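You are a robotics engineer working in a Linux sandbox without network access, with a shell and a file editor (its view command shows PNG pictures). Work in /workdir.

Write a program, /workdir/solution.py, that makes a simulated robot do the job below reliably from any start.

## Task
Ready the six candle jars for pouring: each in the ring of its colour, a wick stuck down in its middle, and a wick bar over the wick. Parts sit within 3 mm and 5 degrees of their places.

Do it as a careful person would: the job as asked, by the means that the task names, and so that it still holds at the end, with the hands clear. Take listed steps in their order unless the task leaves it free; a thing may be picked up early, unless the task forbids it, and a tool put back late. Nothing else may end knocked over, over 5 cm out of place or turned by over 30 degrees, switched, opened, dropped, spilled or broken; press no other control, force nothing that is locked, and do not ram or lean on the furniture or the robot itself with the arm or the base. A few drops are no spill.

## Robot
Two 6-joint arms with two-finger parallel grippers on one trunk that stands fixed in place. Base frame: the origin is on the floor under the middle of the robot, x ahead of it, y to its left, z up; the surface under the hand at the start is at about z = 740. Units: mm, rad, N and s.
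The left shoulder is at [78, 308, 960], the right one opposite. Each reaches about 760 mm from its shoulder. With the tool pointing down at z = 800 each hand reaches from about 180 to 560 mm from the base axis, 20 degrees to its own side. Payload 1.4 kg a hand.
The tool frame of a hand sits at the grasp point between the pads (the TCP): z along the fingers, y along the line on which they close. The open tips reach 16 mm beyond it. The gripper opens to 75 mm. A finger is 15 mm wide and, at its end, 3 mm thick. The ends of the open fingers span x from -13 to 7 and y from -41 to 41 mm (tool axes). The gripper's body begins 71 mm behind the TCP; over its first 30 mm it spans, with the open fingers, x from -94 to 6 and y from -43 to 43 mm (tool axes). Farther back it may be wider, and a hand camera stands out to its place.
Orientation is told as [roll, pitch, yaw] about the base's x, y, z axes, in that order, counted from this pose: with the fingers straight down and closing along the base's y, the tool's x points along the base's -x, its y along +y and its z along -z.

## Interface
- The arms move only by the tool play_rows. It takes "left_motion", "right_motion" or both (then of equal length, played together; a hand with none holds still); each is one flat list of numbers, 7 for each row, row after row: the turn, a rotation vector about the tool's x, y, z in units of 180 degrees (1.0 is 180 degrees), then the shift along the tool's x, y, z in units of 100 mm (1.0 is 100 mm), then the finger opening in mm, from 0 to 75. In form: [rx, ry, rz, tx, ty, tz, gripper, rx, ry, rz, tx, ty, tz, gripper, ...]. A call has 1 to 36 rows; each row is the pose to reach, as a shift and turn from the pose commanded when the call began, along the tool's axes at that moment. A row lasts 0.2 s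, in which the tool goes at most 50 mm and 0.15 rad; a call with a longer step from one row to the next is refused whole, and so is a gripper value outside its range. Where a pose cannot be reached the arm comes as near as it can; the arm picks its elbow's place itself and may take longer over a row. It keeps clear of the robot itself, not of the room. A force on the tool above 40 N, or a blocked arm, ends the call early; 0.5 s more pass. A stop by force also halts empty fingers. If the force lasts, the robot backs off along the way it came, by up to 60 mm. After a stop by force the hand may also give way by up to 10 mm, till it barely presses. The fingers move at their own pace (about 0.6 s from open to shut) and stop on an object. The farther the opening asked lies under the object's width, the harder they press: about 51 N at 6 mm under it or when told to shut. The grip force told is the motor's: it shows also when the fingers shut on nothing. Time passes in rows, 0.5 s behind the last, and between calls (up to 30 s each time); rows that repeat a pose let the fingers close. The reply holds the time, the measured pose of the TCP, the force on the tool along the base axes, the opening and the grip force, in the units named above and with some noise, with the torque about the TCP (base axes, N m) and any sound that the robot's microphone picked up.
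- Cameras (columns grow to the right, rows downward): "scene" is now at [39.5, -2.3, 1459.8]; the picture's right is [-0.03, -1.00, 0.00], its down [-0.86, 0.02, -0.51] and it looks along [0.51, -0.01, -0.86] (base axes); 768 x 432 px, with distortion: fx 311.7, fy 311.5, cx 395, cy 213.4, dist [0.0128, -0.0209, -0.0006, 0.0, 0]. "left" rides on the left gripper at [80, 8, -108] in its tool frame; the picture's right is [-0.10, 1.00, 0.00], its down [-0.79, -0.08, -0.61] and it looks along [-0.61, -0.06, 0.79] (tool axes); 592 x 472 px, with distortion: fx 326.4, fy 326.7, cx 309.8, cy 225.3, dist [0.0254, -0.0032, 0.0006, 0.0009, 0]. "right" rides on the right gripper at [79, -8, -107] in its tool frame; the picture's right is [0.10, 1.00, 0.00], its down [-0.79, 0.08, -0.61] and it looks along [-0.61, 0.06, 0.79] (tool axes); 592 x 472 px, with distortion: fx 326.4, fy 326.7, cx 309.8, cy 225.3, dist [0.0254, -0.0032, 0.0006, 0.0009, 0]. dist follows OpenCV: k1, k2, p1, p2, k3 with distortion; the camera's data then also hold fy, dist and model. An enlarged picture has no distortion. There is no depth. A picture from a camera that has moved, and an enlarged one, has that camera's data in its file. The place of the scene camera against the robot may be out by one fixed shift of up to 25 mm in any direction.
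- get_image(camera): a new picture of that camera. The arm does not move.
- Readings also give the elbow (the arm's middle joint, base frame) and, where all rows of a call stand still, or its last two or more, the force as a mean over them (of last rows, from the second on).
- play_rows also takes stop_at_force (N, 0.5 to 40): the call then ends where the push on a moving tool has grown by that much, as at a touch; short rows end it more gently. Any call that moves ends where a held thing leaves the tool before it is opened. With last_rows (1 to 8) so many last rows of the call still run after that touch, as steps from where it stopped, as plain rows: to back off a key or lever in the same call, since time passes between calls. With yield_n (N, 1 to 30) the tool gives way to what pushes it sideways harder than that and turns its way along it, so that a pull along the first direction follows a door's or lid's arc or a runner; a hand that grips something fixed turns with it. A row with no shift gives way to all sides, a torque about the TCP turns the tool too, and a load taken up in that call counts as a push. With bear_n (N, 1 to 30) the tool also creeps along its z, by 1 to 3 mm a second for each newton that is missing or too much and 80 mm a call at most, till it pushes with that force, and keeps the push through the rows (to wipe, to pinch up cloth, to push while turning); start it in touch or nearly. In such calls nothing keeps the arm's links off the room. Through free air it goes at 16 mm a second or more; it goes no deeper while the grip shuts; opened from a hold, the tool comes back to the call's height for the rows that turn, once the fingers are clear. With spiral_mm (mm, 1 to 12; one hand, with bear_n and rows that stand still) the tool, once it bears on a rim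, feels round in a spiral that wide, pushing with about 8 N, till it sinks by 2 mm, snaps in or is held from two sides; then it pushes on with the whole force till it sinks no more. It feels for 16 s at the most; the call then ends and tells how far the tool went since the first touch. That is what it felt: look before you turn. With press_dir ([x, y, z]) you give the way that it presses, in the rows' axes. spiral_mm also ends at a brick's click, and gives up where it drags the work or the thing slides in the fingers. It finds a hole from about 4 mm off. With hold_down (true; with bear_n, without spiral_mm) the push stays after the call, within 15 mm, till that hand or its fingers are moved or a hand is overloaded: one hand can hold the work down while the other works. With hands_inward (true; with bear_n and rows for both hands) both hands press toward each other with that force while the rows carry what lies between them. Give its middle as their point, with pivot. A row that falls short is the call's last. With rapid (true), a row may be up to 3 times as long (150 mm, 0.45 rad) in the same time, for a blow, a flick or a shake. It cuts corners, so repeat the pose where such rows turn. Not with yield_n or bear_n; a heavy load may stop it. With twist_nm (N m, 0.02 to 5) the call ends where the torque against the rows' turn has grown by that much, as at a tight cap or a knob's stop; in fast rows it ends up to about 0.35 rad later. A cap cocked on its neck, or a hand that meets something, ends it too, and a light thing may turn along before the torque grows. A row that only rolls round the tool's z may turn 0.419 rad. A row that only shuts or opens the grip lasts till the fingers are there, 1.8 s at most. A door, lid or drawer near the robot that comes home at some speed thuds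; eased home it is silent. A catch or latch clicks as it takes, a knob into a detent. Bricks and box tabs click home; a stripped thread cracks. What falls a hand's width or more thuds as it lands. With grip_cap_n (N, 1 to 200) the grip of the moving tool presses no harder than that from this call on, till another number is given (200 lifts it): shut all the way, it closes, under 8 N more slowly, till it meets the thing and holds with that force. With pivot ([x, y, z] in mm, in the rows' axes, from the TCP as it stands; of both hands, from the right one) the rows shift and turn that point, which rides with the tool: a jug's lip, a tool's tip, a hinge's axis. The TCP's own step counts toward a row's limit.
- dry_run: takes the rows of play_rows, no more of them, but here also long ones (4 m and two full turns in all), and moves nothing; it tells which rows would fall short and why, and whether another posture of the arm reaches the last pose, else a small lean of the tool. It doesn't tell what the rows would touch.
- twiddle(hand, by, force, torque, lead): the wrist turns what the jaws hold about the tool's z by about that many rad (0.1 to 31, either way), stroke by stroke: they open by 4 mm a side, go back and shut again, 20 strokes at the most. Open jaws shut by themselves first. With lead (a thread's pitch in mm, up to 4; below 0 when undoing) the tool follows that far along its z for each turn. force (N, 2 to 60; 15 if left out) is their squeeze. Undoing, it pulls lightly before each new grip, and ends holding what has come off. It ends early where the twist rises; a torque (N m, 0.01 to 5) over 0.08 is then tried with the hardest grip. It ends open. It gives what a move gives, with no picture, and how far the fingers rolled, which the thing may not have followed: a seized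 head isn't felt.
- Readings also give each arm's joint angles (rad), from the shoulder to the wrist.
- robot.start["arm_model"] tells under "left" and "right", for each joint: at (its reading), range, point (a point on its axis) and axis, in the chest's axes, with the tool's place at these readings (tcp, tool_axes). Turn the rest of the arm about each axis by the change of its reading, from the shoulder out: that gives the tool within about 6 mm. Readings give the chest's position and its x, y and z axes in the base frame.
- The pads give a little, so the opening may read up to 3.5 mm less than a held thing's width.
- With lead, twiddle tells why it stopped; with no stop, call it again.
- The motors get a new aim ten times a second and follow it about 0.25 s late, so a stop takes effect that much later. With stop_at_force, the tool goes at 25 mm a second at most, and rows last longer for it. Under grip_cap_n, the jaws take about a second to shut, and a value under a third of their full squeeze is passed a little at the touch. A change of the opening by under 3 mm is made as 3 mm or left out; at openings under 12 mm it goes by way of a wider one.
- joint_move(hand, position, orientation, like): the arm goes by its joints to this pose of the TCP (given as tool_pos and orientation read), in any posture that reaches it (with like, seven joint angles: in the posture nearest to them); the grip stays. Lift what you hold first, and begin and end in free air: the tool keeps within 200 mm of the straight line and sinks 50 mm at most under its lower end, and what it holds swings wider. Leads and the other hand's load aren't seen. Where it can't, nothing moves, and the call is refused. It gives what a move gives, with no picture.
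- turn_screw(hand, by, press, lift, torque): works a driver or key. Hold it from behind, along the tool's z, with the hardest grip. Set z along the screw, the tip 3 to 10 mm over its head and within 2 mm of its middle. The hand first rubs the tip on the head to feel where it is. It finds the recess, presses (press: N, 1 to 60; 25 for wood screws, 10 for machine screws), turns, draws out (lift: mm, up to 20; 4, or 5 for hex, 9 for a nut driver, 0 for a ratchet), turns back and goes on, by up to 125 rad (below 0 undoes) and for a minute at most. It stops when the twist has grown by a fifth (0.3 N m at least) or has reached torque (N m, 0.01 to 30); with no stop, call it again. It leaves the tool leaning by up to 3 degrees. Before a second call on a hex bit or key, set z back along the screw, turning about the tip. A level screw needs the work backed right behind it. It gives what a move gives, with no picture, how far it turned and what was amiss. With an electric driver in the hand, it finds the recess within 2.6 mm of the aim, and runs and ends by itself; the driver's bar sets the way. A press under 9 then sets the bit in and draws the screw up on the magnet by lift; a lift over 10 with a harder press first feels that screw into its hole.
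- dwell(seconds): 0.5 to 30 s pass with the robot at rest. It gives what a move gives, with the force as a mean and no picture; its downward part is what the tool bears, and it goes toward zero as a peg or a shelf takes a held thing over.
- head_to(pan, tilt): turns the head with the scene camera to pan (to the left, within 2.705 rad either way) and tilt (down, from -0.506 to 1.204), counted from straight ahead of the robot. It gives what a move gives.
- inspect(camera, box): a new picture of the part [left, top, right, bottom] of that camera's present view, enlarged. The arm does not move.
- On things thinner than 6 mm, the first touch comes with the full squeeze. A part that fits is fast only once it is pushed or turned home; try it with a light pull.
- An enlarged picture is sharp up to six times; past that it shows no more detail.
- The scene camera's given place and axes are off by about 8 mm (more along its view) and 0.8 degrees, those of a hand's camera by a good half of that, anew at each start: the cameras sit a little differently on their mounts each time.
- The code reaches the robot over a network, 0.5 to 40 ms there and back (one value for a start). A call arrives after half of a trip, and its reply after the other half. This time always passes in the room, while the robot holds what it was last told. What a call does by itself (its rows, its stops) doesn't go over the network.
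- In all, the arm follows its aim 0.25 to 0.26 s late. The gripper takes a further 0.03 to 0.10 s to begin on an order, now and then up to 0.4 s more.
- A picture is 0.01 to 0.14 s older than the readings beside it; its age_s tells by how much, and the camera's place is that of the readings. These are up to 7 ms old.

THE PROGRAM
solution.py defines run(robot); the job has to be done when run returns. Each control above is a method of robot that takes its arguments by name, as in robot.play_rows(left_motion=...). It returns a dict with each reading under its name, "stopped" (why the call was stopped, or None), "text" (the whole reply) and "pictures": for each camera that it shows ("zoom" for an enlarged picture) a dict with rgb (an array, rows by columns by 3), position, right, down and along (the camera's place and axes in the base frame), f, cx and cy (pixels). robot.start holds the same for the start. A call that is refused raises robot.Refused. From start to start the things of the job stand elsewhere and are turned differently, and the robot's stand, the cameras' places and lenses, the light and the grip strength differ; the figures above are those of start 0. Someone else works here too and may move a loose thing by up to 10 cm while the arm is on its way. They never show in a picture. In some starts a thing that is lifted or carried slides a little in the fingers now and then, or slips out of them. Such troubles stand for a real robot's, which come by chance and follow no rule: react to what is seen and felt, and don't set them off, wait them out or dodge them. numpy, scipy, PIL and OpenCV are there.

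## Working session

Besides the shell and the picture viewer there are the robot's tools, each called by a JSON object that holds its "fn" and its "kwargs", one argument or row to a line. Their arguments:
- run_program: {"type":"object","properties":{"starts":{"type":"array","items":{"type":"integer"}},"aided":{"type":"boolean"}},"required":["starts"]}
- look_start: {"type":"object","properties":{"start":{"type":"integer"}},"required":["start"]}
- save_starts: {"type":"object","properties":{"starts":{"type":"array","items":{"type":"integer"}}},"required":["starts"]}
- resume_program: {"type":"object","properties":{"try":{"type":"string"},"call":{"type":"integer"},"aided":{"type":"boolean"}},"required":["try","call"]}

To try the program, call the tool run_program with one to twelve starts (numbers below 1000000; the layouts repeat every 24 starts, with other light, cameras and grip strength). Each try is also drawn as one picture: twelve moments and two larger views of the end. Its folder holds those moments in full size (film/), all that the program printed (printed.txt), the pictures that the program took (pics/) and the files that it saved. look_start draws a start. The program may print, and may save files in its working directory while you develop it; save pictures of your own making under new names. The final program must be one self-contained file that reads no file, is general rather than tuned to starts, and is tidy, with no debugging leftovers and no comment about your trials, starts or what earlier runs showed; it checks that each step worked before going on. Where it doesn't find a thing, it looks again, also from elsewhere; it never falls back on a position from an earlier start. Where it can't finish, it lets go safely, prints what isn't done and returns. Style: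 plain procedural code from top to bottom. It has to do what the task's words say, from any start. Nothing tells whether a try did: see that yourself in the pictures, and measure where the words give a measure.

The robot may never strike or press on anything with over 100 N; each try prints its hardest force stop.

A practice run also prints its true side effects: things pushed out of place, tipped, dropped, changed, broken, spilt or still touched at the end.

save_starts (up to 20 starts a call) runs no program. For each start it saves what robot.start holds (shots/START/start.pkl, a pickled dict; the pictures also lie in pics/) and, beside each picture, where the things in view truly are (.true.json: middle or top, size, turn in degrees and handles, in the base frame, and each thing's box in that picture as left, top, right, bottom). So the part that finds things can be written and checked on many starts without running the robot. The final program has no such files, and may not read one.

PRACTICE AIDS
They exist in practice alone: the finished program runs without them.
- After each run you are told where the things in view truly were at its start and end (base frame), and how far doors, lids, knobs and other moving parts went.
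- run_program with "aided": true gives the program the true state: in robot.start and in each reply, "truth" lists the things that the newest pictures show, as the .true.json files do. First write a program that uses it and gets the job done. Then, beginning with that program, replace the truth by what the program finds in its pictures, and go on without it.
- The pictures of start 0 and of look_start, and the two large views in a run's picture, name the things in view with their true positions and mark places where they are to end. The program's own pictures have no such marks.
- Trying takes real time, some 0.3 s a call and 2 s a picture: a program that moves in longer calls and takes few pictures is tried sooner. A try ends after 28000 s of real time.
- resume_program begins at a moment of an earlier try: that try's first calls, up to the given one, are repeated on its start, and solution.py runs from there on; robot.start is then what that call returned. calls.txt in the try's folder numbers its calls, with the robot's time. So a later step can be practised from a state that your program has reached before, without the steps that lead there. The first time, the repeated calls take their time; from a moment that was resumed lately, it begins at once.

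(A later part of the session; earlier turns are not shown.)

```bash
cd /workdir && cat src/e_scene.py
```

```text
# ---------------------------------------------------------------- finding things on the table

KINDS = ("jar", "wick", "bar")
HEIGHT = {"jar": JAR_HEIGHT, "wick": WICK_HEIGHT, "bar": BAR_HEIGHT}
SEAT_HEIGHT = {"jar": -POCKET_DEPTH, "wick": JAR_FLOOR - POCKET_DEPTH, "bar": JAR_HEIGHT - POCKET_DEPTH - BOSS_HEIGHT}
LEAST_SUPPORT = {"jar": 0.5, "lying jar": 0.7, "wick": 0.55, "bar": 0.6}
LEAST_APART = {"jar": 50.0, "wick": 15.0, "bar": 15.0}
SEAT_LEEWAY = {"jar": ((2, 2, 2), (1.5, 1.5, 0)), "wick": ((0, 2, 0), (0, 0, 0)), "bar": ((2, 2, 1), (1, 1, 5))}
STEADY_LEEWAY = {"jar": ((2, 2, 2), (0.1, 0.1, 0))}
STRAY_LEEWAY = {"jar": ((4, 4, 3), (4, 4, 0)), "wick": ((7, 7, 0), (0, 0, 0)), "bar": ((6, 6, 3), (4, 4, 15))}
SHIFT_ALLOWED, TURN_ALLOWED = 3.0, 5 * DEG
SEATED_SUPPORT = 0.45
PERCH = 5 * DEG
CAUGHT = 1.4 * DEG  # a jar that leans by more hangs on the edge of its pocket
MOST_LOOKS = 3
MOST_MISSES = 3
TALL = 1100.0
ON_SIDE = pose(JAR_FLANK[0] * EZ, rx(89.1 * DEG))  # a jar that lies, against the ground under its closed end
ON_MOUTH = pose(JAR_HEIGHT * EZ, rx(np.pi))


def seat(scene, kind, ring):
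    """The pose in which a part is to end; a bar lies along the board's long side."""
    return scene.board @ pose(RINGS[ring] + SEAT_HEIGHT[kind] * EZ, rz(np.pi / 2))


def make_thing(kind, T, ring=None, merit=0.0):
    """A part: the ring that it is at, whether it sits well there (None: in doubt), and the rings that it suits."""
    return SimpleNamespace(kind=kind, pose=T, ring=ring, good=None, stuck=False, rings=range(len(RINGS)), looks=0,
                           merit=merit)


def middle(thing):
    return apply(thing.pose, [0, 0, HEIGHT[thing.kind] / 2])


def is_lying(T):
    return 45 * DEG < lean(T) < 135 * DEG


def is_standing(T):
    return lean(T) < 45 * DEG


def end_for_end(T):
    """The pose of a lying jar with its mouth at the other end."""
    return T @ inv(ON_SIDE) @ pose([0, -JAR_HEIGHT, 0], rz(np.pi)) @ ON_SIDE


def floors(scene):
    """What parts can rest on, besides the table."""
    return [column(scene.board, BOARD_TOP, BOARD_HALF)] + [column(T, CARD_TOP, CARD_HALF) for T in scene.cards]


def grounded(scene, places):
    """These places, set down on what lies under them."""
    tops = np.where(plan_distances(floors(scene), places) == 0, np.array(floors(scene))[:, -1:], TABLE)
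    return np.c_[places[:, :2], tops.max(0)]


def scene_view(scene, picture):
    view = make_view(picture)
    view.camera = view.given @ scene.camera_error
    log_view(view, ("scene", pack(picture), view.camera))  # DEV
    return view


def zoom_on(scene, points):
    """An enlarged view from the scene camera that takes in these points."""
    full = np.array(scene.overview.masked.shape[::-1])
    pixels = project(scene.overview, points)
    size = full * np.clip(np.max(np.ptp(pixels, axis=0) / full), 1 / 6, 0.9)
    low = np.clip((pixels.min(0) + pixels.max(0) - size) / 2, 0, full - size - 1)
    box = [int(v) for v in (*low, *(low + size))]
    return scene_view(scene, scene.robot.inspect(camera="scene", box=box)["pictures"]["zoom"])


def tint(scene, colours):
    """Colours without their brightness and the camera's cast: red against green, and yellow against blue."""
    r, g, b = np.moveaxis(np.log(colours + 4) - np.log(scene.grey), -1, 0)
    return np.stack([(r - g) / 1.4, (r + g - 2 * b) / 2.4], -1)


def colours_at(view, points):
    return sample(view.rgb, project(view, points))


def tint_at(scene, view, points):
    return np.median(tint(scene, colours_at(view, points)), axis=0)


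def find_board(scene):
    """Finds the board, which fixes the world, and the scene camera's true place against it."""
    for pan in (0.0, 0.25, -0.25):
        scene.robot.head_to(pan=pan, tilt=0.98)
        scene.camera_error = pose()
        view = scene.overview = scene_view(scene, scene.robot.get_image(camera="scene")["pictures"]["scene"])
        places, turns = grid((350, -400), (700, 400), 4.0, BOARD_TOP), [rz(yaw * DEG) for yaw in (-6, 0, 6)]
        rough = best_matches(view, "board", places, turns, 1)[0]
        rough = fit(view, "board", rough, leeway((4, 4, 10), (0, 0, 4 * DEG))).pose
        scene.board = shifted(rough, (BOARD_TOP - rough[2, 3]) * EZ)
        close = zoom_on(scene, apply(rough, block(BOARD_HALF + 10, 0, 0)))
        seen = fit(close, "board", rough, swivel(close, rough, 5.0, 0.7 * DEG))
        if seen.support > 0.7:
            scene.camera_error = inv(close.given) @ scene.board @ inv(seen.pose) @ close.given
            view.camera, close.camera = view.given @ scene.camera_error, close.given @ scene.camera_error
            table = apply(scene.board, grid((-280, -400), (200, 400), 10.0, TABLE - BOARD_TOP))
            scene.grey = np.median(colours_at(view, table), axis=0)
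            band = circle((RING_OUTER + POCKET_RADIUS) / 2, 0, 24)
            scene.ring_tints = np.array([tint_at(scene, close, apply(scene.board, band + ring)) for ring in RINGS])
            return
    raise Trouble("the board was not found")


def find_poster(scene):
    """The poster, as an obstacle: the foot of the large light patch behind the board."""
    low = scene.board[:2, 3] + [BOARD_HALF[0] + 20, -450]
    places = grid(low, low + [280, 900], 2.0, TABLE)
    light = colours_at(scene.overview, places.reshape(-1, len(np.unique(places[:, 0])), 3)).min(2)
    mask = cv2.morphologyEx(np.uint8(light > np.percentile(light, [25, 95]).mean()), cv2.MORPH_CLOSE, np.ones((3, 3)))
    cv2.drawContours(mask, cv2.findContours(mask, cv2.RETR_EXTERNAL, cv2.CHAIN_APPROX_SIMPLE)[0], -1, 1, -1)
    mask = cv2.morphologyEx(mask, cv2.MORPH_OPEN, cv2.getStructuringElement(cv2.MORPH_ELLIPSE, (15, 15)))
    patches = cv2.findContours(mask, cv2.RETR_EXTERNAL, cv2.CHAIN_APPROX_SIMPLE)[0]
    if not patches:
        return []
    corners = low + 2.0 * cv2.convexHull(max(patches, key=cv2.contourArea))[:, 0] - scene.overview.camera[:2, 3]
    sides = np.roll(corners, 1, axis=0) - corners
    front = sides[np.argmax(np.abs(sides[:, 1]) * (corners[:, 0] < corners[:, 0].min() + 60))]
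    axes = pose(scene.overview.camera[:3, 3], rz(wrap(heading(front) - np.pi / 2, np.pi)))
    x, y = (corners @ axes[:2, :2]).T
    y *= x.min() / x
    return [column(axes @ pose([x.min() + 100, (y.min() + y.max()) / 2, 0]), TALL, (100, np.ptp(y) / 2 + 10))]


def find_card(scene, views):
    """The card on which the wicks stand: where it last was, else anywhere."""
    guesses = scene.cards
    for afresh in (False, True):
        if afresh:
            places = grid((200, -650), (700, 650), 5.0, CARD_TOP)
            shade = tint(scene, colours_at(scene.overview, places))
            places = places[(shade[:, 1] - shade[:, 0] > 0.06) & (plan_distances(floors(scene)[:1], places)[0] > 50)]
            guesses = best_matches(scene.overview, "card", places, [rz(yaw * DEG) for yaw in range(0, 180, 4)], 2)
        for seen in (fit(view, "card", T, leeway((3, 3, 0), (0, 0, 2 * DEG))) for T in guesses for view in views):
            if seen.support * seen.count > 110:
                return [seen.pose]
    return []


def best_matches(view, kind, places, turns, count):
    """The poses, apart from each other, at which a view looks most like this shape."""
    if len(places) == 0:
        return []
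    scores = scan(view, kind, turns, places)
    best, found = scores.max(0), []
    for _ in range(count):
        k = best.argmax()
        found.append(pose(places[k], turns[scores[:, k].argmax()]))
        best[np.linalg.norm(places - places[k], axis=1) < 20] = -1
    return found


def busy_places(scene, view, mark):
    """The places on the table over which, at the offset mark, the view shows edges of something unknown."""
    places = grounded(scene, grid((150, -760), (820, 760), 3.0, 0.0))
    busy = cv2.GaussianBlur(np.hypot(view.edges[..., 0], view.edges[..., 1]), (0, 0), 3)
    busy *= 1 - covering(view, scene.things)
    places = places[np.concatenate([sample(busy, project(view, part + mark)) for part in np.array_split(places, 8)]) > 0.22]
    return places[plan_distances(scene.poster, places)[0] > 0] if scene.poster else places


def candidates(scene, view, kind):
    """The poses in which things of this kind may be; after a setback with a jar, one may lie or stand on its mouth."""
    mark = {"jar": [JAR_BORE, 0, JAR_HEIGHT], "wick": [0, 0, 10], "bar": [0, 0, BAR_HEIGHT]}[kind]
    turns = [rz(yaw * DEG) for yaw in range(0, 180, 10 if kind == "bar" else 180)]
    found = best_matches(view, kind, busy_places(scene, view, mark), turns, 10)
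    if kind == "jar" and scene.tries["setback", kind]:
        turns = [rz(yaw * DEG) @ ON_SIDE[:3, :3] for yaw in range(0, 360, 10)]
        lying = best_matches(view, kind, busy_places(scene, view, 2 * ON_SIDE[:3, 3]) + ON_SIDE[:3, 3], turns, 3)
        found += [T @ ON_MOUTH for T in found] + lying + [end_for_end(T) for T in lying]
    return found


def covering(view, things):
    return cover(view, [apply(thing.pose, piece) for thing in things for piece in PIECES[thing.kind]], 2)


def in_front(view, things, T):
    """Mask of those things that are nearer to the camera than T, seen from above."""
    def distance(place):
        return np.linalg.norm((place - view.camera)[:2, 3])
    return covering(view, [thing for thing in things if distance(thing.pose) < distance(T) - 15])


def stands_out(view, T, hidden):
    """Whether a wick at T shows as a line that differs alike from what is on either side of it."""
    points, tangents = straight_edge(10 * EZ, WICK_HEIGHT * EZ)
    points = apply(T, points)
    across = 2.4 * WICK_RADIUS * unit(np.cross(T[:3, 2], T[:3, 3] - view.camera[:3, 3]))
    left, centre, right = (colours_at(view, points + side * across) for side in (-1, 0, 1))
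    shown = sample(hidden, project(view, points)) == 0
    return shown.any() and np.mean(((centre - left) * (centre - right)).sum(1)[shown] > view.noise ** 2) > 0.5


def by_tip(view, T, hidden):
    """A wick at T, moved along the line of sight to where the stroke that it draws in the picture ends."""
    rises = np.arange(-12, 7, 0.2)
    points = apply(T, np.outer(WICK_HEIGHT + rises, EZ))
    if sample(1 - (hidden | view.masked), project(view, points)).min() < 1:
        return T
    sight = apply(T, WICK_HEIGHT * EZ) - view.camera[:3, 3]
    across = 2 * WICK_RADIUS * unit(np.cross(EZ, sight))
    left, centre, right = (colours_at(view, points + side * across) for side in (-1, 0, 1))
    own = np.median(centre[rises < -7], axis=0)
    likeness = np.linalg.norm(centre - (left + right) / 2, axis=1) - np.linalg.norm(centre - own, axis=1)
    slope = min(2.0, np.hypot(sight[0], sight[1]) / abs(sight[2]))
    return shifted(T, rises[np.cumsum(likeness).argmax()] * slope * unit(sight * [1, 1, 0]))


def misses_at(scene, T):
    """How often a hand has found nothing at this place."""
    return sum(np.linalg.norm((T - other)[:3, 3]) < 8 for other in scene.misses)


def jar_rings(scene, view, T):
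    """The rings that have the colour of a jar at T; none if the view shows no jar this way round. It is grey inside."""
    eye = apply(inv(T), view.camera[:3, 3])
    mouth = eye[2] > JAR_HEIGHT / 2
    rim = (JAR_RADIUS + JAR_BORE) / 2 if mouth else JAR_FOOT - 3
    shade, centre = (tint_at(scene, view, apply(T, circle(radius, mouth * JAR_HEIGHT, 32))) for radius in (rim, 10))
    if not is_standing(T):
        flank = JAR_FLANK[0] * unit(eye * [1, 1, 0]) + np.outer(range(10, 51, 5), EZ)
        shade = max(shade, tint_at(scene, view, apply(T, flank)), key=np.linalg.norm)
    contrast, hues = np.linalg.norm(centre - shade) / (np.linalg.norm(shade) + 1e-6), unit(scene.ring_tints)
    wrong_end = abs(unit(eye - mouth * JAR_HEIGHT * EZ)[2]) > 0.25 and (contrast < 0.35 if mouth else contrast > 0.6)
    return [] if wrong_end or np.linalg.norm(shade) < 0.06 else np.flatnonzero(hues @ hues[np.argmax(hues @ shade)] > 0.9)


def recognise(scene, view, kind, T, leniency=0.0, shift=(3, 3, 0)):
    """The loose thing of this kind that the view shows near T, or None."""
    hidden = in_front(view, scene.things, T)
    seen = fit(view, kind, T, leeway(shift, (0, 0, 4 * DEG * (kind == "bar" or is_lying(T)))), hidden)
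    thing = make_thing(kind, seen.pose, merit=seen.support ** 2 * np.sqrt(seen.count))
    thing.support = seen.support  # DEV
    if seen.count < 20 or seen.support < LEAST_SUPPORT["lying jar" if is_lying(T) else kind] - leniency:
        return None
    if kind == "jar":
        thing.rings = jar_rings(scene, view, seen.pose)
        return thing if len(thing.rings) else None
    if kind == "bar":
        shade = tint_at(scene, view, apply(seen.pose, [[x, 0, BAR_HEIGHT] for x in (-30, -20, 20, 30)]))
        return thing if shade[1] - shade[0] > 0.04 and shade[0] > -0.1 else None
    return thing if stands_out(view, seen.pose, hidden | view.masked) else None


def jar_wall(view, T):
    """Mask of what a jar hides of its inside."""
    mouth = cover(view, [apply(T, circle(JAR_BORE - 2, JAR_HEIGHT, 24))], 0)
    return cover(view, [apply(T, PIECES["jar"][0])], 0) & (1 - mouth)


def pocket_edge(view, T):
    """Mask of where the board hides the foot of a seated jar."""
    mouth = cover(view, [apply(T, circle(POCKET_RADIUS, POCKET_DEPTH, 24))], 0)
    return cover(view, [apply(T, circle(POCKET_RADIUS, 0, 24))], 2) & (1 - mouth)


def of_kind(scene, kind):
    return [thing for thing in scene.things if thing.kind == kind]


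def seated(scene, kind, ring):
    return next((thing for thing in of_kind(scene, kind) if thing.ring == ring), None)


def stack(scene, ring):
    """The parts that are at a ring, from the lowest up."""
    return list(filter(None, (seated(scene, kind, ring) for kind in KINDS)))


def perched_bar(view, level, hidden, otherwise):
    """The pose of a bar that has one end of its boss on the jar's rim, if that fits the view better than a level one."""
    fits = [fit(view, "bar", level @ pose(abs(end) * BOSS_HEIGHT / 2 * EZ, ry(end * PERCH)),
                leeway((2, 2, 0.2), (0, 0, 3 * DEG)), hidden) for end in (0, -1, 1)]
    best = max(fits, key=lambda seen: seen.support)
    note("perch", view, *[seen.support for seen in fits])  # DEV
    return best.pose if best.support > fits[0].support + 0.025 else otherwise


def see_seated(scene, view, kind, ring, T, leeways=SEAT_LEEWAY):
    """The pose, near T, in which a view shows a part at its ring, or None.

    The leeway is told along the line of sight, across it and upward: a view hardly shows how far away a wick is.
    """
    shape, bar = kind, seated(scene, "bar", ring)
    hidden = in_front(view, scene.things, T)
    if kind == "jar":
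        hidden |= covering(view, [bar] if bar else []) | pocket_edge(view, T)
    elif kind == "wick" and bar:
        shape = "wick end"
    elif kind == "wick":
        hidden |= jar_wall(view, shifted(T, -JAR_FLOOR * EZ))
    shift, turn = leeways[kind]
    sight = rz(heading((T - view.camera)[:3, 3]))
    seen = fit(view, shape, T, leeway(shift, np.array(turn) * DEG, sight), hidden)
    note("seat", view, shape, T, seen.pose, seen.support, seen.count, ring)  # DEV
    if seen.support < (LEAST_SUPPORT[kind] if leeways is STRAY_LEEWAY else SEATED_SUPPORT):
        return None
    if kind == "jar" and leeways is SEAT_LEEWAY and lean(seen.pose) < CAUGHT:
        return see_seated(scene, view, kind, ring, upright(seen.pose), STEADY_LEEWAY)
    if kind == "wick" and leeways is STRAY_LEEWAY:
        return by_tip(view, seen.pose, hidden)
    if kind == "bar" and leeways is SEAT_LEEWAY:
        return perched_bar(view, shifted(upright(seen.pose), (T - seen.pose)[2, 3] * EZ), hidden, seen.pose)
    return seen.pose


def see_goal(scene, view, kind, ring):
    """The seat for a part as this view shows it, which takes out the camera's error; None if it is not seen."""
    T = seat(scene, kind, ring)
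    if kind == "jar":
        hidden = covering(view, [thing for thing in scene.things if thing.ring is not None])
        seen = fit(view, "board", scene.board, swivel(view, scene.board, 0.8, 0.2 * DEG), hidden)
        note("board", view, "board", scene.board, seen.pose, seen.support, seen.count)  # DEV
        return pose((seen.pose @ inv(scene.board) @ T)[:3, 3], T[:3, :3]) if seen.support > 0.6 else T
    jar = seat(scene, "jar", ring)
    seen = see_seated(scene, view, "jar", ring, seated(scene, "jar", ring).pose, STEADY_LEEWAY)
    if seen is None:
        return None
    return shifted(T, apply(seen, JAR_HEIGHT * EZ) - apply(jar, JAR_HEIGHT * EZ) - goal_shift(scene, kind, ring))


def goal_shift(scene, kind, ring):
    """Wick and bar go halfway between the middle of the ring and that of the jar, which has a little play in it."""
    if kind == "jar":
        return np.zeros(3)
    return (seated(scene, "jar", ring).pose - seat(scene, "jar", ring))[:3, 3] * [0.5, 0.5, 0]


def measure(scene, view, kind, ring, leeways=SEAT_LEEWAY):
    """A seated part's pose in this view and in the world, and its misfit as a share of what the job allows."""
    goal = see_goal(scene, view, kind, ring)
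    if goal is None:
        return None
    error = (goal - seat(scene, kind, ring))[:3, 3] - goal_shift(scene, kind, ring)
    known = kind == "wick" and leeways is SEAT_LEEWAY
    seen = see_seated(scene, view, kind, ring, shifted(seated(scene, kind, ring).pose, error) if known else goal, leeways)
    if seen is None:
        return None
    shift = (seen - goal)[:3, 3]
    turn = wrap(heading(seen[:3, 0]) - heading(goal[:3, 0]), np.pi) if kind == "bar" else 0.0
    note("measure", view, kind, ring, None, shift + goal_shift(scene, kind, ring), turn / DEG, lean(seen) / DEG)  # DEV
    misfit = max(np.linalg.norm(shift * [1, 1, 0.6]) / SHIFT_ALLOWED, np.hypot(lean(seen), turn) / TURN_ALLOWED)
    return SimpleNamespace(shown=seen, pose=shifted(seen, -error), goal=goal, misfit=misfit)


def review_seats(scene, view):
    """Puts in doubt those seated parts that the view does not show well in their places."""
    for ring in range(len(RINGS)):
        for thing in stack(scene, ring):
            seen = measure(scene, view, thing.kind, ring)
            if thing.good and thing.looks < MOST_LOOKS and (seen is None or seen.misfit > 0.8):
                thing.good = None


def in_view(view, kind, T):
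    pixels = project(view, apply(T, np.vstack(PIECES[kind])))
    return bool(np.all(pixels > 3) and np.all(pixels < np.array(view.masked.shape[::-1]) - 3))


def is_short(scene, kind):
    """Whether parts of this kind are missing; finds that have failed a hand before do not count."""
    sure = [thing for thing in of_kind(scene, kind) if thing.ring is not None or not misses_at(scene, thing.pose)]
    return len(sure) < len(RINGS)


def is_wanted(scene, thing):
    """Whether a find is of a kind that is short, and is neither known already nor known to be false."""
    gaps = [np.linalg.norm(middle(thing) - middle(other)) for other in of_kind(scene, thing.kind)]
    return (is_short(scene, thing.kind) and min(gaps, default=np.inf) > LEAST_APART[thing.kind]
            and misses_at(scene, thing.pose) < MOST_MISSES)


def finds(scene, view_poses, kind, leniency=0.0):
    """The things of a kind that these views show near these poses."""
    return [recognise(scene, view, kind, T, leniency) for view, poses in view_poses for T in poses if in_view(view, kind, T)]


def ranked(scene, found):
    return sorted(filter(None, found), key=lambda thing: -thing.merit / (1 + misses_at(scene, thing.pose)))


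def add_loose(scene, found):
    for thing in ranked(scene, found):
        if is_wanted(scene, thing):
            scene.things.append(thing)


def add_confirmed(scene, found):
    """Adds those finds that a much enlarged view bears out."""
    for rough in ranked(scene, found):
        if is_wanted(scene, rough):
            view = zoom_on(scene, apply(rough.pose, np.vstack(PIECES[rough.kind])))
            thing = recognise(scene, view, rough.kind, rough.pose, 0.12)
            note("confirm", view, rough.kind, rough.pose, thing and thing.pose, thing and thing.support, rough.support)  # DEV
            add_loose(scene, [thing])


def add_fallen_in(scene, view, kind):
    """Adds the wicks or bars that have come down in or on a seated jar."""
    for ring in range(len(RINGS)):
        if is_short(scene, kind) and kind != "jar" and len(stack(scene, ring)) == KINDS.index(kind):
            seen = measure(scene, view, kind, ring, STRAY_LEEWAY)
            if seen and not misses_at(scene, seen.pose):
                scene.things.append(make_thing(kind, seen.pose, ring))


def zoom_on_table(scene, x, y, half):
    return zoom_on(scene, block(half, TABLE, TABLE + JAR_HEIGHT) + [x, scene.board[1, 3] + y, 0])


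def survey(scene):
    """Looks the table over with the scene camera: first where things last were, then everywhere."""
    earlier = [thing for thing in scene.things if thing.ring is None and not misses_at(scene, thing.pose)]
    scene.things = [thing for thing in scene.things if thing.ring is not None]
    close = zoom_on(scene, apply(scene.board, block(BOARD_HALF, 0, 85)))
    review_seats(scene, close)
    views = [zoom_on_table(scene, 510, y, (300, 290)) for y in (250, -230)]
    scene.cards = find_card(scene, views)
    for kind in KINDS:
        places = [thing.pose for thing in earlier if thing.kind == kind]
        add_loose(scene, finds(scene, [(view, places) for view in views], kind))
        add_fallen_in(scene, close, kind)
        if is_short(scene, kind):
            add_confirmed(scene, finds(scene, [(view, candidates(scene, view, kind)) for view in views], kind))
```

```bash
cd /workdir && cat src/f_plan.py && cat devrun.py && cat exp29.py | head -120
```

```text
# ---------------------------------------------------------------- planning
# A hold tells how a hand has a part: how far the fingers are tilted, and for a bar how far off its
# middle they are. A stance is a pose of the tool for picking up or setting down with such a hold.

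TILTS = np.array([5, 15, 25, 33, 40, 46, 51, 56, 62, 68]) * DEG
RIGHTING_TILTS = np.array([-39, -34, 5, 25, 40, 51, 56]) * DEG  # some are a quarter turn apart
GRIP_HEIGHT = {"jar": 42.0, "wick": 70.0, "bar": 19.5}
HIGH_GRIP = 11.0  # fingers that are tilted most take a jar higher, so that the camera clears the table
THICKNESS = {"jar": 2 * JAR_FLANK[1], "wick": 2 * WICK_RADIUS, "bar": 2 * BAR_HALF[1]}
PICK_OPENING = {"jar": OPEN, "wick": 28.0, "bar": 38.0}
RELEASE_OPENING = {"jar": 68.0, "wick": 16.0, "bar": 27.0}
PICK_LIFT = {"jar": 48.0, "wick": 42.0, "bar": 42.0}
PLACE_LIFT = {"jar": 45.0, "wick": 64.0, "bar": 44.0}
DETOUR = {"jar": 15.0, "wick": 60.0, "bar": 15.0}
FLAT_VIEW = {"jar": 0.0, "wick": 8.0, "bar": 45.0}  # what it costs when the camera sees a seat almost edge-on
SEAT_ROOM = {"jar": 36.0, "wick": 28.0, "bar": 42.0}
AWKWARD = 25.0  # the cost of a pick above which a bar is first turned
PINCH, PINCH_HEIGHT = np.array([1.5, 0, 12.0]), 80.0  # where the fingertips hold a wick's end to press it down
PRESS_OPENING, PRESS_LIFT = 18.0, 30.0
SAFE_GAP = 14.0
SWELLING = np.array([0, 0, 0, 0, 0, 8.0, 0, 18.0])  # added to low obstacles that the hand travels over


def is_done(scene, kind, ring):
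    return any(thing.ring == ring and thing.good for thing in of_kind(scene, kind))


def own_body(arm):
    """The arm's foot and its half of the robot's stand."""
    T = base_error(arm.hand, arm.calibration)
    return [column(T @ pose(shoulder(arm.hand)), 1020.0, thickness=60.0),
            column(T @ pose([0, 210 * SIDE[arm.hand], 0]), 860.0, (158, 210))]


def room(scene):
    """The fixed obstacles. Beyond the things of the job there may be walls, so that counts as blocked."""
    y = [thing.pose[1, 3] for thing in scene.things]
    left, right = max(y + [330]) + 120, min(y + [-330]) - 120
    far = max([thing.pose[0, 3] for thing in scene.things] + [760]) + 65
    walls = [column(pose([500, side, 0]), TALL, (500, 100)) for side in (left + 100, right - 100)]
    walls.append(column(pose([far + 100, 0, 0]), TALL, (100, 1000)))
    return floors(scene) + scene.poster + walls + [c for arm in scene.arms for c in own_body(arm)]


def obstacles(scene, *without):
    things = [thing for thing in scene.things if not any(thing is other for other in without)]
    return np.array(room(scene) + [c for thing in things for c in columns_of(thing.kind, thing.pose)])


def strain(q):
    """How awkward a posture is: a nearly straight arm and a bent wrist make the tool unsteady."""
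    bend = elbow_bend(q) / DEG
    return max(0.0, 42 - bend) ** 2 / 50 + max(0.0, 30 - bend) ** 2 / 25 + (q[4] / 0.6) ** 2 + (q[5] / 1.3) ** 2


def stance_cost(arm, tool, lift, widths, columns):
    """The cost of coming straight down to this pose with the fingers at these widths; infinite if that won't do."""
    q, above = joints_for(arm, tool), joints_for(arm, shifted(tool, lift * EZ))
    if not (within_limits(q, 0.1) and within_limits(above, 0.1)):
        return np.inf
    body = apply(tool, hand_skin(arm.hand, widths[0])[1])
    body_gap = min(clearance(columns, body), body[:, 2].min() - TABLE)
    if body_gap < 5:
        return np.inf
    finger_gap = min(clearance(columns, apply(tool, hand_skin(arm.hand, width)[0]), 10.0) for width in widths)
    if finger_gap < 2.5:
        return np.inf
    return (strain(q) + strain(above)) / 2 + (20 - body_gap) ** 2 / 16 + (10 - finger_gap) ** 2 / 10


def ways_round(arm, kind, T, purpose):
    """The ways in which the hand can stand at a part: offset along it, yaw, roll, and what that costs."""
    outward = heading(T[:3, 3] - shoulder(arm.hand))
    if kind != "bar":
        ways = [(0, outward + swing * DEG, 0, 0) for swing in (0, 15, -15, 30, -30, 50, -50, 70, -70, 90, -90)]
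        return ways + [(7, outward, 0, 10), (11, outward, 0, 25)] * (kind == "jar")
    along = outward + wrap(heading(T[:3, 0]) - outward, np.pi)
    ends = (along, along - np.copysign(np.pi, along - outward))
    if purpose == "turn":
        return [(offset, yaw + askew * DEG, 0, (offset / 12) ** 2) for askew in (55, -55, 40, -40, 25, -25)
                for offset in (0, 14, 28, 40) if offset + abs(askew) < 70 for yaw in ends]
    if purpose == "pick":
        return [(offset, yaw, 0, (offset / 12) ** 2) for offset in (4, 12, 20, 30, 40) for yaw in ends]
    return [(offset, yaw, np.copysign(roll, wrap(outward - yaw)) * DEG, (roll / 3.5) ** 2)
            for offset in (4, 12, 20) for yaw in ends for roll in (0, 4, 7, 10, 12, 14)]


def tried_before(scene, tool):
    """What it costs that the tool has had setbacks in this pose."""
    return 6 * sum(np.all(np.abs(tool - other)[:3] < [0.2, 0.2, 0.2, 12]) for other in scene.setbacks)


def stances(scene, arm, kind, T, purpose, columns):
    """For each hold, the best stance in which this arm can pick, place or turn a part at T."""
    lift = (PLACE_LIFT if purpose == "place" else PICK_LIFT)[kind]
    opening = {"pick": PICK_OPENING[kind], "place": RELEASE_OPENING[kind], "turn": OPEN}[purpose]
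    best = {}
    for offset, yaw, roll, extra in ways_round(arm, kind, T, purpose):
        for tilt in TILTS:
            part = pose(T[:3, 3], rz(yaw) @ rx(roll))
            height = GRIP_HEIGHT[kind] + HIGH_GRIP * (kind == "jar" and tilt > 65 * DEG)
            tool = part @ pose([-offset, 0, height], tool_axes(0, tilt))
            hold, least = (arm.hand, tilt, offset), extra + (tilt / 0.5) ** 2 + tried_before(scene, tool)
            if purpose == "place" and tilt > 42 * DEG:
                least += FLAT_VIEW[kind]
            bound = best[hold].cost if hold in best else np.inf
            if least + strain(joints_for(arm, tool)) < bound:
                cost = least + stance_cost(arm, tool, lift, (opening, THICKNESS[kind]), columns)
                if cost < bound:
                    best[hold] = SimpleNamespace(arm=arm, hold=hold, part=part, tool=tool, lift=lift, opening=opening,
                                                 cost=cost)
    return best


def all_stances(scene, kind, T, purpose, without):
    """The stances of both arms, as if one thing were not there. A wick that goes through the bar is no obstacle."""
    threaded = [wick for wick in of_kind(scene, "wick") if kind == "bar" and np.linalg.norm((wick.pose - T)[:2, 3]) < 10]
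    columns = obstacles(scene, without, *threaded)
    return {hold: stance for arm in scene.arms for hold, stance in stances(scene, arm, kind, T, purpose, columns).items()}


def ways_to_right(arm, T, tilt):
    """The yaws of the hand at a jar that is being stood up, each with the jar's axes against it and what that costs.

    A lying jar is taken across, even a little askew, or end to end by fingers that reach past its middle.
    """
    if not is_lying(T):
        axes = rz(np.pi / 2) @ rx(np.pi * (not is_standing(T)))
        return [(way[1], axes, 0) for way in ways_round(arm, "jar", T, "place")]
    x, y, _ = np.eye(3)
    ways = [(y, end * x, askew, abs(askew) / 2) for end in (1, -1) for askew in (0, 20, -20)]
    ways += [(x, end * y, 0, 10) for end in (1, -1) if tilt > 45 * DEG]
    return [(heading(T[:3, 2]) - heading(axis) + askew * DEG, np.c_[side, np.cross(axis, side), axis], extra)
            for side, axis, askew, extra in ways]


def righting_stances(scene, jar, T):
    """For each hold, the best stance for a jar at T that is being stood up."""
    columns, best, lift = obstacles(scene, jar), {}, PLACE_LIFT["jar"]
    for arm, tilt in product(scene.arms, RIGHTING_TILTS):
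        for yaw, axes, extra in ways_to_right(arm, T, tilt):
            endwise = round(abs(axes[1, 2]))
            grasp = (JAR_HEIGHT / 2 if endwise else GRIP_HEIGHT["jar"]) * EZ
            part = pose(apply(T, grasp), rz(yaw) @ axes) @ pose(-grasp)
            tool = pose(apply(T, grasp), tool_axes(yaw, tilt)) @ pose(14 * endwise * EZ)
            hold = (arm.hand, *np.round(part[:3, 2] @ tool[:3, :3], 2), endwise * tilt)
            cost = extra + stance_cost(arm, tool, lift, (OPEN, THICKNESS["jar"]), columns) + tried_before(scene, tool)
            if cost < (best[hold].cost if hold in best else np.inf):
                best[hold] = SimpleNamespace(arm=arm, hold=hold, part=part, tool=tool, lift=lift, opening=OPEN, cost=cost)
    return best


def ways_to_take(scene, thing):
    """The stances for picking a thing up; a bar comes off its wick the way that it went on."""
    if not is_standing(thing.pose):
        return righting_stances(scene, thing, thing.pose)
    on_wick = thing.kind == "bar" and thing.ring is not None
    return all_stances(scene, thing.kind, thing.pose, "place" if on_wick else "pick", thing)


def pinch_pose(T, R):
    """The pose of the tool, turned to R, in which the fingertips are at the end of a wick at T."""
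    return pose(apply(T, PINCH_HEIGHT * EZ), R) @ pose(-PINCH)


def press_stance(scene, wick):
    """The best stance for pinching a seated wick's end. At some tilts the wrist can't be levelled without shifting it."""
    columns, found = obstacles(scene, wick), []
    for arm, tilt in product(scene.arms, TILTS[np.abs(TILTS - 15 * DEG) > 5 * DEG]):
        for _, yaw, _, _ in ways_round(arm, "wick", wick.pose, "press"):
            tool = pinch_pose(wick.pose, tool_axes(yaw, tilt))
            cost = stance_cost(arm, tool, PRESS_LIFT, (PRESS_OPENING, THICKNESS["wick"]), columns)
            cost += (tilt / 0.5) ** 2 + (joints_for(arm, tool)[4] / 0.15) ** 2 + tried_before(scene, tool)
            if cost < np.inf:
                found.append(SimpleNamespace(arm=arm, tool=tool, lift=PRESS_LIFT, opening=PRESS_OPENING, cost=cost))
    return cheapest(found)


def side_stance(scene, arm, T, sight):
    """The best posture from which the hand's camera sees a seated wick at T from across a line of sight."""
    rng, rough = np.random.default_rng(0), []
    outward = heading(T[:3, 3] - shoulder(arm.hand))
    for swing, tilt, spin, ahead, aside, distance in rng.uniform([-1, 0, -1.8, -0.4, -0.45, 170],
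                                                                 [1, 1.1, 1.8, -0.15, 0.45, 250], (2500, 6)):
        R = tool_axes(outward + swing, tilt) @ rz(spin)
        ray = R @ unit(np.array([ahead, aside, 1]))
        across = np.cross(unit(ray * [1, 1, 0]), sight)[2]
        if abs(across) > 0.8 and 30 * DEG < np.arcsin(-ray[2]) < 58 * DEG:
            tool = pose(apply(T, JAR_HEIGHT * EZ) - distance * ray - R @ CAMERA, R)
            rough.append(SimpleNamespace(tool=tool, q=joints_for(arm, tool), cost=60 / across ** 2 + distance / 20))
    rough = sorted((way for way in rough if within_limits(way.q, 0.1)), key=lambda way: way.cost + strain(way.q))[:25]
    for way in rough:
        way.cost += stance_cost(arm, way.tool, 0, [arm.grip], obstacles(scene) + SWELLING)
    return cheapest(way for way in rough if way.cost < np.inf)


def cheapest(options):
    return min(filter(None, options), key=lambda option: option.cost, default=None)


def least_cost(stances):
    return min((stance.cost for stance in stances.values()), default=np.inf)


def carry(thing, picks, places, ring=None, extra=0.0):
    """The best way to take a thing from one of these stances to another with the same hold."""
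    return cheapest(SimpleNamespace(thing=thing, pick=picks[hold], place=places[hold], ring=ring,
                                    cost=picks[hold].cost + places[hold].cost + extra) for hold in picks if hold in places)


def free_spots(scene, thing):
    """Places on the bare table, with room around them, those first that both arms reach well."""
    places = grid((270, -330), (520, 331), 20.0, TABLE)
    gaps = plan_distances(obstacles(scene, thing), places).min(0)
    order = np.argsort(np.linalg.norm(places[:, :2] - [350, 0], axis=1) - 3 * np.minimum(gaps, 80))
    spots = []
    for place in places[order][gaps[order] > 45]:
        if all(np.linalg.norm(place - other) > 80 for other in spots):
            spots.append(place)
    return [pose(place, rz(yaw * DEG)) for place in spots[:8] for yaw in ((0, 40, -40) if thing.kind == "bar" else (0,))]


def ways_to_leave(scene, thing):
    """For each free spot, the stances for setting a thing down there."""
    return [all_stances(scene, thing.kind, spot, "pick", thing) for spot in free_spots(scene, thing)]


def carry_by_stages(scene, thing, picks, places):
    """The first half of a carry that sets the thing down on the way, to take it anew."""
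    options = []
    for there in ways_to_leave(scene, thing):
        onward = carry(thing, there, places)
        options.append(onward and carry(thing, picks, there, extra=onward.cost + DETOUR[thing.kind]))
    return cheapest(options)


def stand_up(scene, jar):
    """The best move toward standing a fallen jar on a free spot; it may first have to be laid down another way round."""
    picks, spots = ways_to_take(scene, jar), free_spots(scene, jar)
    standing = [righting_stances(scene, jar, spot) for spot in spots]
    options = [carry(jar, picks, there) for there in standing]
    for spot, yaw in product(spots[:5], range(0, 360, 45)):
        laid = righting_stances(scene, jar, spot @ pose(R=rz(yaw * DEG)) @ pose([0, JAR_HEIGHT / 2, 0]) @ ON_SIDE)
        onward = cheapest(carry(jar, laid, there) for there in standing)
        options.append(onward and carry(jar, picks, laid, extra=onward.cost + DETOUR["jar"]))
    return cheapest(options)


def swing_stance(scene, thing):
    """The best stance from which the shut fingers can push the nearer end of a bar round toward the robot."""
    columns, found, lift = obstacles(scene, thing), [], PICK_LIFT["bar"]
    for arm, tilt in product(scene.arms, TILTS):
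        outward = unit((thing.pose[:3, 3] - shoulder(arm.hand)) * [1, 1, 0])
        along = -np.sign(thing.pose[:3, 0] @ outward) * thing.pose[:3, 0]
        across = unit(outward - (outward @ along) * along)
        start = thing.pose[:3, 3] + (BAR_HALF[0] + 9) * along - 9 * across + (GRIP_HEIGHT["bar"] - 1) * EZ
        tool, stroke = pose(start, tool_axes(heading(start - shoulder(arm.hand)), tilt)), -38 * along - 30 * across
        cost = sum(stance_cost(arm, shifted(tool, share * stroke), lift, [0], columns) for share in (0, 1))
        part = pose(thing.pose[:3, 3] - 15 * along, rz(heading(along - across)))
        if cost < np.inf and abs(along @ outward) < 0.7:
            found.append(SimpleNamespace(arm=arm, hold=None, part=part, tool=tool, lift=lift, opening=0, stroke=stroke,
                                         cost=cost + tried_before(scene, tool)))
    return cheapest(found)


def turn_handy(scene, thing):
    """The best way to make a bar easy to take: by closing the fingers on it askew or, failing that, by a push."""
    pinches, options = sorted(all_stances(scene, "bar", thing.pose, "turn", thing).values(), key=lambda way: way.cost), []
< truncated lines 269-345 >
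...N, Q_MAX - 0.02)


def route(arm, goal, columns, load):
    """A joint path to goal, no higher than it must be to keep the hand and its load clear."""
    points, options = np.vstack([*hand_skin(arm.hand, arm.grip), load]), []
    swollen = columns + np.outer(columns[:, -1] < 1000, SWELLING)

    def least_gap(a, b, columns):
        placed = (apply(tool_pose(arm, q), points) for q in np.linspace(a, b, int(np.abs(b - a).max() / 0.02) + 2))
        return min(min(clearance(columns, at, SAFE_GAP), at[:, 2].min() - TABLE) for at in placed)

    for height in np.arange(0, 330, 25):
        up, over = (raised(q, max(0.0, TABLE + 75 + height - tool_pose(arm, q)[2, 3]) / 400) for q in (arm.q, goal))
        short = SAFE_GAP - least_gap(up, over, swollen)
        for end, top in ((arm.q, up), (goal, over)):
            short += max(0.0, least_gap(end, end, columns) - least_gap(end, top, columns) - 2)
        options.append((short, height, [up, over, goal]))
        if short <= 0:
            break
    return min(options, key=lambda option: option[:2])[2]


plain_run = run
def final_truth(robot, scene):
    found = {}
    for ring in RINGS[[0, 2, 3, 5]]:
        pixels = project(scene.overview, apply(scene.board, block((40, 40), 0, 85) + ring))
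        box = [int(v) for v in (*pixels.min(0), *pixels.max(0))]
        for t in robot.inspect(camera="scene", box=box).get("truth") or []:
            found[t["name"], tuple(t["centre"])] = t
    return list(found.values())
def run(robot):
    cv2.setNumThreads(1)
    try:
        plain_run(robot)
    except Exception:
        import traceback; print(traceback.format_exc()[-700:])
    try:
        LOG.append(("start truth", robot.start.get("truth")))
        if robot.start.get("truth"):
            LOG.append(("end truth", final_truth(robot, SCENES[0])))
            save_log(); bond_tests(SCENES[0])
    finally:
        save_log()
def parkall(scene):
    for arm in scene.arms: park(scene, arm)
def truth_near(truth, at, r=60):
    d = {}
    for t in sorted(truth or [], key=lambda t: -np.linalg.norm(np.array(t['centre']) - at)):
        if np.linalg.norm(np.array(t['centre']) - at) < r: d[t['name'][-4:].strip()] = t
    return d
def peek(scene, near):
    pixels = project(scene.overview, block((45, 45), -20, 100) + near)
    box = [int(v) for v in (*pixels.min(0), *pixels.max(0))]
    d = truth_near(scene.robot.inspect(camera="scene", box=box).get("truth"), near + 45 * EZ, 55)
    return np.subtract(d['wick']['centre'], d['jar']['centre']) * [1, 1, 0] if 'jar' in d and 'wick' in d else None
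def bond_stance(scene, ring):
    jar, bar = seated(scene, 'jar', ring), seated(scene, 'bar', ring)
    if not bar: return cheapest(all_stances(scene, 'jar', jar.pose, 'place', jar).values())
    found = []; columns = obstacles(scene, jar, bar); above = apply(bar.pose, part_skin('bar'))
    for arm, tilt, yaw in product(scene.arms, TILTS, range(-100, 101, 10)):
        part = pose(jar.pose[:3, 3], rz(yaw * DEG)); tool = part @ pose([0, 0, GRIP_HEIGHT['jar']], tool_axes(0, tilt))
        if within_limits(joints_for(arm, tool), 0.1):
            cost = stance_cost(arm, tool, 45.0, (68.0, THICKNESS['jar']), columns)
            if cost < np.inf:
                gap = min(clearance(columns_of('bar', bar.pose), apply(tool, hand_skin(arm.hand, w)[0])) for w in (68.0, THICKNESS['jar']))
                if gap > 2.0: found.append(SimpleNamespace(arm=arm, hold=None, part=part, tool=tool, lift=45.0, opening=68.0, cost=cost + 40 / gap))
    return cheapest(found)
def tilt_test(scene, ring, put_back=True):
    parkall(scene); jar, wick, bar = (seated(scene, k, ring) for k in KINDS); at = jar.pose[:3, 3].copy(); before = peek(scene, at)
    stance = bond_stance(scene, ring)
    if stance is None: note('RESULT', None, ring, None, before); return None
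    arm = stance.arm; was = wick.stuck
    take(scene, jar, stance)
    scene.things = [t for t in scene.things if t is not wick and t is not bar]
    slide(arm, shifted(tool_pose(arm), 30 * EZ), 0.25, False); rise(arm, 50)
    slide(arm, shifted(tool_pose(arm), 50 * EZ + (np.linalg.norm((shoulder(arm.hand) - at)[:2]) - 440) * unit((shoulder(arm.hand) - at) * [1, 1, 0])))
    T = tool_pose(arm); look(arm); d0 = truth_near([e for e in LOG if e[0] == 'look'][-1][7], held_pose(arm)[:3, 3] + 45 * EZ, 65)
    options = [nudged(T, np.r_[0, 0, 0, s * 46 * DEG, 0, 0]) for s in (1, -1)]
    T2 = min(options, key=lambda X: strain(joints_for(arm, X)) + 1e3 * (not within_limits(joints_for(arm, X), 0.05)))
    slide(arm, T2, 0.5); look(arm); d = truth_near([e for e in LOG if e[0] == 'look'][-1][7], apply(held_pose(arm), 45 * EZ), 65)
    slide(arm, T, 0.5); look(arm); d1 = truth_near([e for e in LOG if e[0] == 'look'][-1][7], held_pose(arm)[:3, 3] + 45 * EZ, 65)
    rel = lambda d: np.r_[np.subtract(d['wick']['centre'], d['jar']['centre']), d['wick']['tilt'], d['jar']['tilt']] if 'wick' in d and 'jar' in d else np.full(5, np.nan)
    a, b, c = rel(d0), rel(d), rel(d1)
    stuck = bool(abs(b[3] - b[4]) < 2.5 and np.linalg.norm((a - c)[:2]) < 2.5)
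    note('RESULT', None, ring, stuck, before, a, b, c, was)
    if put_back:
        scene.tries['jar', ring] = 4
        place(scene, jar, stance, ring, False); parkall(scene); after = peek(scene, at)
        scene.things.append(wick); wick.pose = pose(jar.pose[:3, 3] + JAR_FLOOR * EZ + after); wick.looks = 0; wick.good = False; wick.stuck = False
    else:
        arm.grip = 0.0; jar.ring = None; T = held_pose(arm)
        spots = [s for s in free_spots(scene, jar)]
        for spot in sorted(spots, key=lambda s: np.linalg.norm(s[:2, 3] - shoulder(arm.hand)[:2]) + 300 * (np.linalg.norm(s[:2, 3] - shoulder(arm.hand)[:2]) < 270)):
            turn = heading(spot[:3, 3] - shoulder(arm.hand)) - heading(at - shoulder(arm.hand)); part = pose(spot[:3, 3], rz(turn) @ stance.part[:3, :3])
            tool = part @ inv(arm.hold)
            if stance_cost(arm, tool, 45.0, (68.0,), obstacles(scene, jar)) < np.inf: break
        down = SimpleNamespace(arm=arm, part=part, tool=tool, lift=75.0, opening=68.0)
        set_down(scene, jar, down)
        scene.things += [make_thing('wick', shifted(part, 6 * EZ)), make_thing('bar', pose(part[:3, 3] + 56 * EZ, rz(turn + np.pi / 2)))]
    return stuck

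def bond_tests(scene):
    scene.setbacks, out, left = [], '', [r for r in (3, 5, 4, 0, 2, 1) if seated(scene, 'wick', r)]
    print('job time %d' % next(e[2] for e in reversed(LOG) if e[0] == 'play'))
    while left:
        ring = next((r for r in left if bond_stance(scene, r)), left[0]); left.remove(ring)
        try: out += ' %d%s' % (ring, {True: 'S', False: 'FAIL', None: '?'}[tilt_test(scene, ring, False)])
        except Exception as e:
            out += ' %d!' % ring; note('BOND TROUBLE', None, repr(e))
            try:
                for arm in scene.arms:
                    if arm.hold is not None: let_go(arm, 75, 45.0)
            except Exception: pass
    print('bonds', out)
def parkall(scene):
    for arm in scene.arms: park(scene, arm)
def truth_near(truth, at, r=60):
    d = {}
    for t in sorted(truth or [], key=lambda t: -np.linalg.norm(np.array(t['centre']) - at)):
        if np.linalg.norm(np.array(t['centre']) - at) < r: d[t['name'][-4:].strip()] = t
    return d
def peek(scene, near):
    pixels = project(scene.overview, block((45, 45), -20, 100) + near)
    box = [int(v) for v in (*pixels.min(0), *pixels.max(0))]
    d = truth_near(scene.robot.inspect(camera="scene", box=box).get("truth"), near + 45 * EZ, 55)
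    return np.subtract(d['wick']['centre'], d['jar']['centre']) * [1, 1, 0] if 'jar' in d and 'wick' in d else None
def bond_stance(scene, ring):
    jar, bar = seated(scene, 'jar', ring), seated(scene, 'bar', ring)
    if not bar: return cheapest(all_stances(scene, 'jar', jar.pose, 'place', jar).values())
    found = []; columns = obstacles(scene, jar, bar); above = apply(bar.pose, part_skin('bar'))
    for arm, tilt, yaw in product(scene.arms, TILTS, range(-100, 101, 10)):
        part = pose(jar.pose[:3, 3], rz(yaw * DEG)); tool = part @ pose([0, 0, GRIP_HEIGHT['jar']], tool_axes(0, tilt))
        if within_limits(joints_for(arm, tool), 0.1):
            cost = stance_cost(arm, tool, 45.0, (68.0, THICKNESS['jar']), columns)
            if cost < np.inf:
                gap = min(clearance(columns_of('bar', bar.pose), apply(tool, hand_skin(arm.hand, w)[0])) for w in (68.0, THICKNESS['jar']))
                if gap > 2.0: found.append(SimpleNamespace(arm=arm, hold=None, part=part, tool=tool, lift=45.0, opening=68.0, cost=cost + 40 / gap))
    return cheapest(found)
VARIANT='E'; MOST_LEAD=0.29
plain_see_load=see_load
def see_load(arm,kind,inside=None):
    try: return plain_see_load(arm,kind,inside)
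    except Trouble:
        if kind!='jar' or not holds(arm,kind): raise
        view=look(arm); view.masked |= cover(view, [apply(view.tool @ arm.hold, piece) for piece in PIECES[kind]]); return view

def press_once(scene, wick, stance):
    arm = stance.arm; H = rz(heading(-stance.tool[:3, 0]))
    reach_for_wick(scene, wick, stance)
    start = pinch_place(scene, arm, wick.ring); q0 = arm.q.copy()
    grip(arm, "wick")
    q1, f0, roll, rest = arm.q.copy(), arm.force.copy(), tool_pose(arm)[2, 1] / DEG, arm.command.copy()
    foot = PINCH - PINCH_HEIGHT * tool_pose(arm)[2, :3]
    force = bear_down(arm, foot, 15.0)
    drift, felt = (pinch_place(scene, arm, wick.ring) - start), arm.force.copy(); q2 = arm.q.copy()
    back, q3, held, f1 = drift, arm.q.copy(), apply(tool_pose(arm), PINCH), arm.force.copy()
    if VARIANT == 'E':
        arm.grip = stance.opening; relax(arm, 1)
    else:
        peak = arm.command + lead_for(arm, arm.q, foot, force - 18.0); rest = arm.q + arm.bias
        ease = [rest] if abs((peak - rest)[1:4].sum()) < 0.43 else [(peak + rest) / 2, rest]
        cmds = [(arm.command + peak) / 2, peak, peak] + ease; start_, rows = inv(forward(arm.hand, arm.command)), []
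        for k, q in enumerate(cmds):
            T = start_ @ forward(arm.hand, q); rows += [*(rotvec(T[:3, :3]) / np.pi), *(T[:3, 3] / 100), 0.0 if k < 3 else stance.opening]
        arm.grip = stance.opening
        try: reply = arm.robot.play_rows(rapid=True, **{arm.hand + "_motion": [float(v) for v in rows]})
        except arm.robot.Refused as r: raise Trouble(str(r))
        arm.command = rest; take_readings(arm, reply)
        LOG.append(("play", arm.hand, reply["time_s"], arm.command.copy(), arm.q.copy(), arm.force, arm.width, reply["stopped"], {k:v for k,v in reply.items() if k in ("text","truth")}))
        if reply["stopped"]:
            note('STOP', None, reply['stopped']); synchronise(arm); set_grip(arm, stance.opening)
    wick.pose = shifted(wick.pose, drift * [1, 1, 0])
    note("PRESSED", None, wick.ring, dict(var=VARIANT, force=force, f0=f0 @ H, felt=felt[2], ff=felt @ H, f1=f1 @ H, drift=drift @ H, back=back @ H, roll=roll, h=start[2] - 26, rel=(apply(tool_pose(arm), PINCH) - held) @ H, tilt=np.arccos(-stance.tool[2, 2]) / DEG, bend=elbow_bend(q0) / DEG, grip=(q1 - q0) * 1e3, dq=(q2 - q1) * 1e3, dq2=(q3 - q2) * 1e3, dq3=(arm.q - q3) * 1e3, q=q0, hand=arm.hand, yaw=heading(-stance.tool[:3, 0]) / DEG))
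    return felt[2] > 0.6 * force and np.linalg.norm((drift @ H)[:2] / DRIFT_ALLOWED) < 1
def check_wick(scene, arm, wick):
    wick.good = True
def seat_one(scene,kind,ring):
    for _ in range(4):
        if is_done(scene,kind,ring) or (kind!='jar' and seated(scene,kind,ring)): return
        parkall(scene)
        if not seated(scene,kind,ring): survey(scene)
        things = [t for t in of_kind(scene, kind) if not t.good]
        if kind=='wick':
            w0=[t['centre'] for t in scene.robot.start['truth'] if 'tabbed' in t['name']][0]; things=sorted(things,key=lambda t: np.linalg.norm(t.pose[:2,3]-w0[:2]))[:3]
        if seated(scene,kind,ring): things=[seated(scene,kind,ring)]
        make_move(scene, move_to(scene, kind, ring, things, [ways_to_take(scene, t) for t in things]))
def offsets(at):
    d = truth_near([e for e in LOG if e[0] == 'look'][-1][7], at, 75)
    return {k: np.r_[np.subtract(d[k]['centre'], d['jar']['centre']), d[k]['tilt'], d[k]['yaw']] for k in ('wick', 'bar') if k in d and 'jar' in d}
def quick_test(scene, ring):
    jar, wick, bar = (seated(scene, k, ring) for k in KINDS); at = jar.pose[:3, 3].copy()
    stance = bond_stance(scene, ring); arm = stance.arm
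    for other in scene.arms:
        if other is not arm: park(scene, other)
    take(scene, jar, stance); a = offsets(at + 45 * EZ)
    scene.things = [t for t in scene.things if t is not wick and t is not bar]
    slide(arm, shifted(tool_pose(arm), 30 * EZ), 0.25, False)
    slide(arm, shifted(tool_pose(arm), 70 * EZ + (np.linalg.norm((shoulder(arm.hand) - at)[:2]) - 480) * unit((shoulder(arm.hand) - at) * [1, 1, 0])), 0.7)
    T = tool_pose(arm)
    options = [nudged(T, np.r_[0, 0, 0, s * 46 * DEG, 0, 0]) for s in (1, -1)]
    T2 = min(options, key=lambda X: strain(joints_for(arm, X)) + 1e3 * (not within_limits(joints_for(arm, X), 0.05)))
    slide(arm, T2, 0.6); slide(arm, T, 0.6)
    scene.tries['jar', ring] = 4
    try: place(scene, jar, stance, ring, False)
    except Trouble as t:
        note('SETBACK', None, str(t))
        if arm.hold is not None: raise
    c = offsets(at + 45 * EZ); jar.good = True
    stuck = bool(np.linalg.norm((a['wick'] - c['wick'])[:2]) < 3.1) if 'wick' in a and 'wick' in c else None
    note('RESULT', None, ring, stuck, a, c, wick.stuck)
    scene.things += [wick, bar]
    if 'wick' in c: wick.pose = pose(jar.pose[:3, 3] + JAR_FLOOR * EZ + c['wick'][:3] * [1, 1, 0])
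    wick.looks, wick.good, wick.stuck = 0, False, False
    return stuck
def run(robot):
    global VARIANT, PRESS_TRIES, WELL_CENTRED
    cv2.setNumThreads(1); PRESS_TRIES, WELL_CENTRED = 1, -1
    scene = SimpleNamespace(robot=robot, arms=[make_arm(robot, hand) for hand in SIDE], things=[], cards=[], setbacks=[], misses=[], tries=Counter())
    set_up(scene); rng=np.random.default_rng(); ring=int(rng.choice([0,1,2,0,1,2,5])); out=''
    try:
        for kind in KINDS: seat_one(scene, kind, ring)
        wick = seated(scene, 'wick', ring)
        LOG.append(("things", pickle.dumps([scene.things, scene.board, scene.cards, scene.poster, [a.calibration for a in scene.arms]])))
        for VARIANT in 'EHHEEHHE':
            scene.setbacks = []; note('TRIAL', None, ring, VARIANT)
            for _ in range(2):
                try: press_wick(scene, wick); break
                except Trouble as t: note('SETBACK', None, str(t))
            else: out += ' %s-' % VARIANT; continue
            ok = wick.stuck
            out += ' %s%s%s' % (VARIANT, {True: '+', False: 'FAIL', None: '?'}[quick_test(scene, ring)], '' if ok else '!'); save_log()
    except Exception as e:
        import traceback; print(traceback.format_exc()[-300:])
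    print(ring, out); save_log()
```

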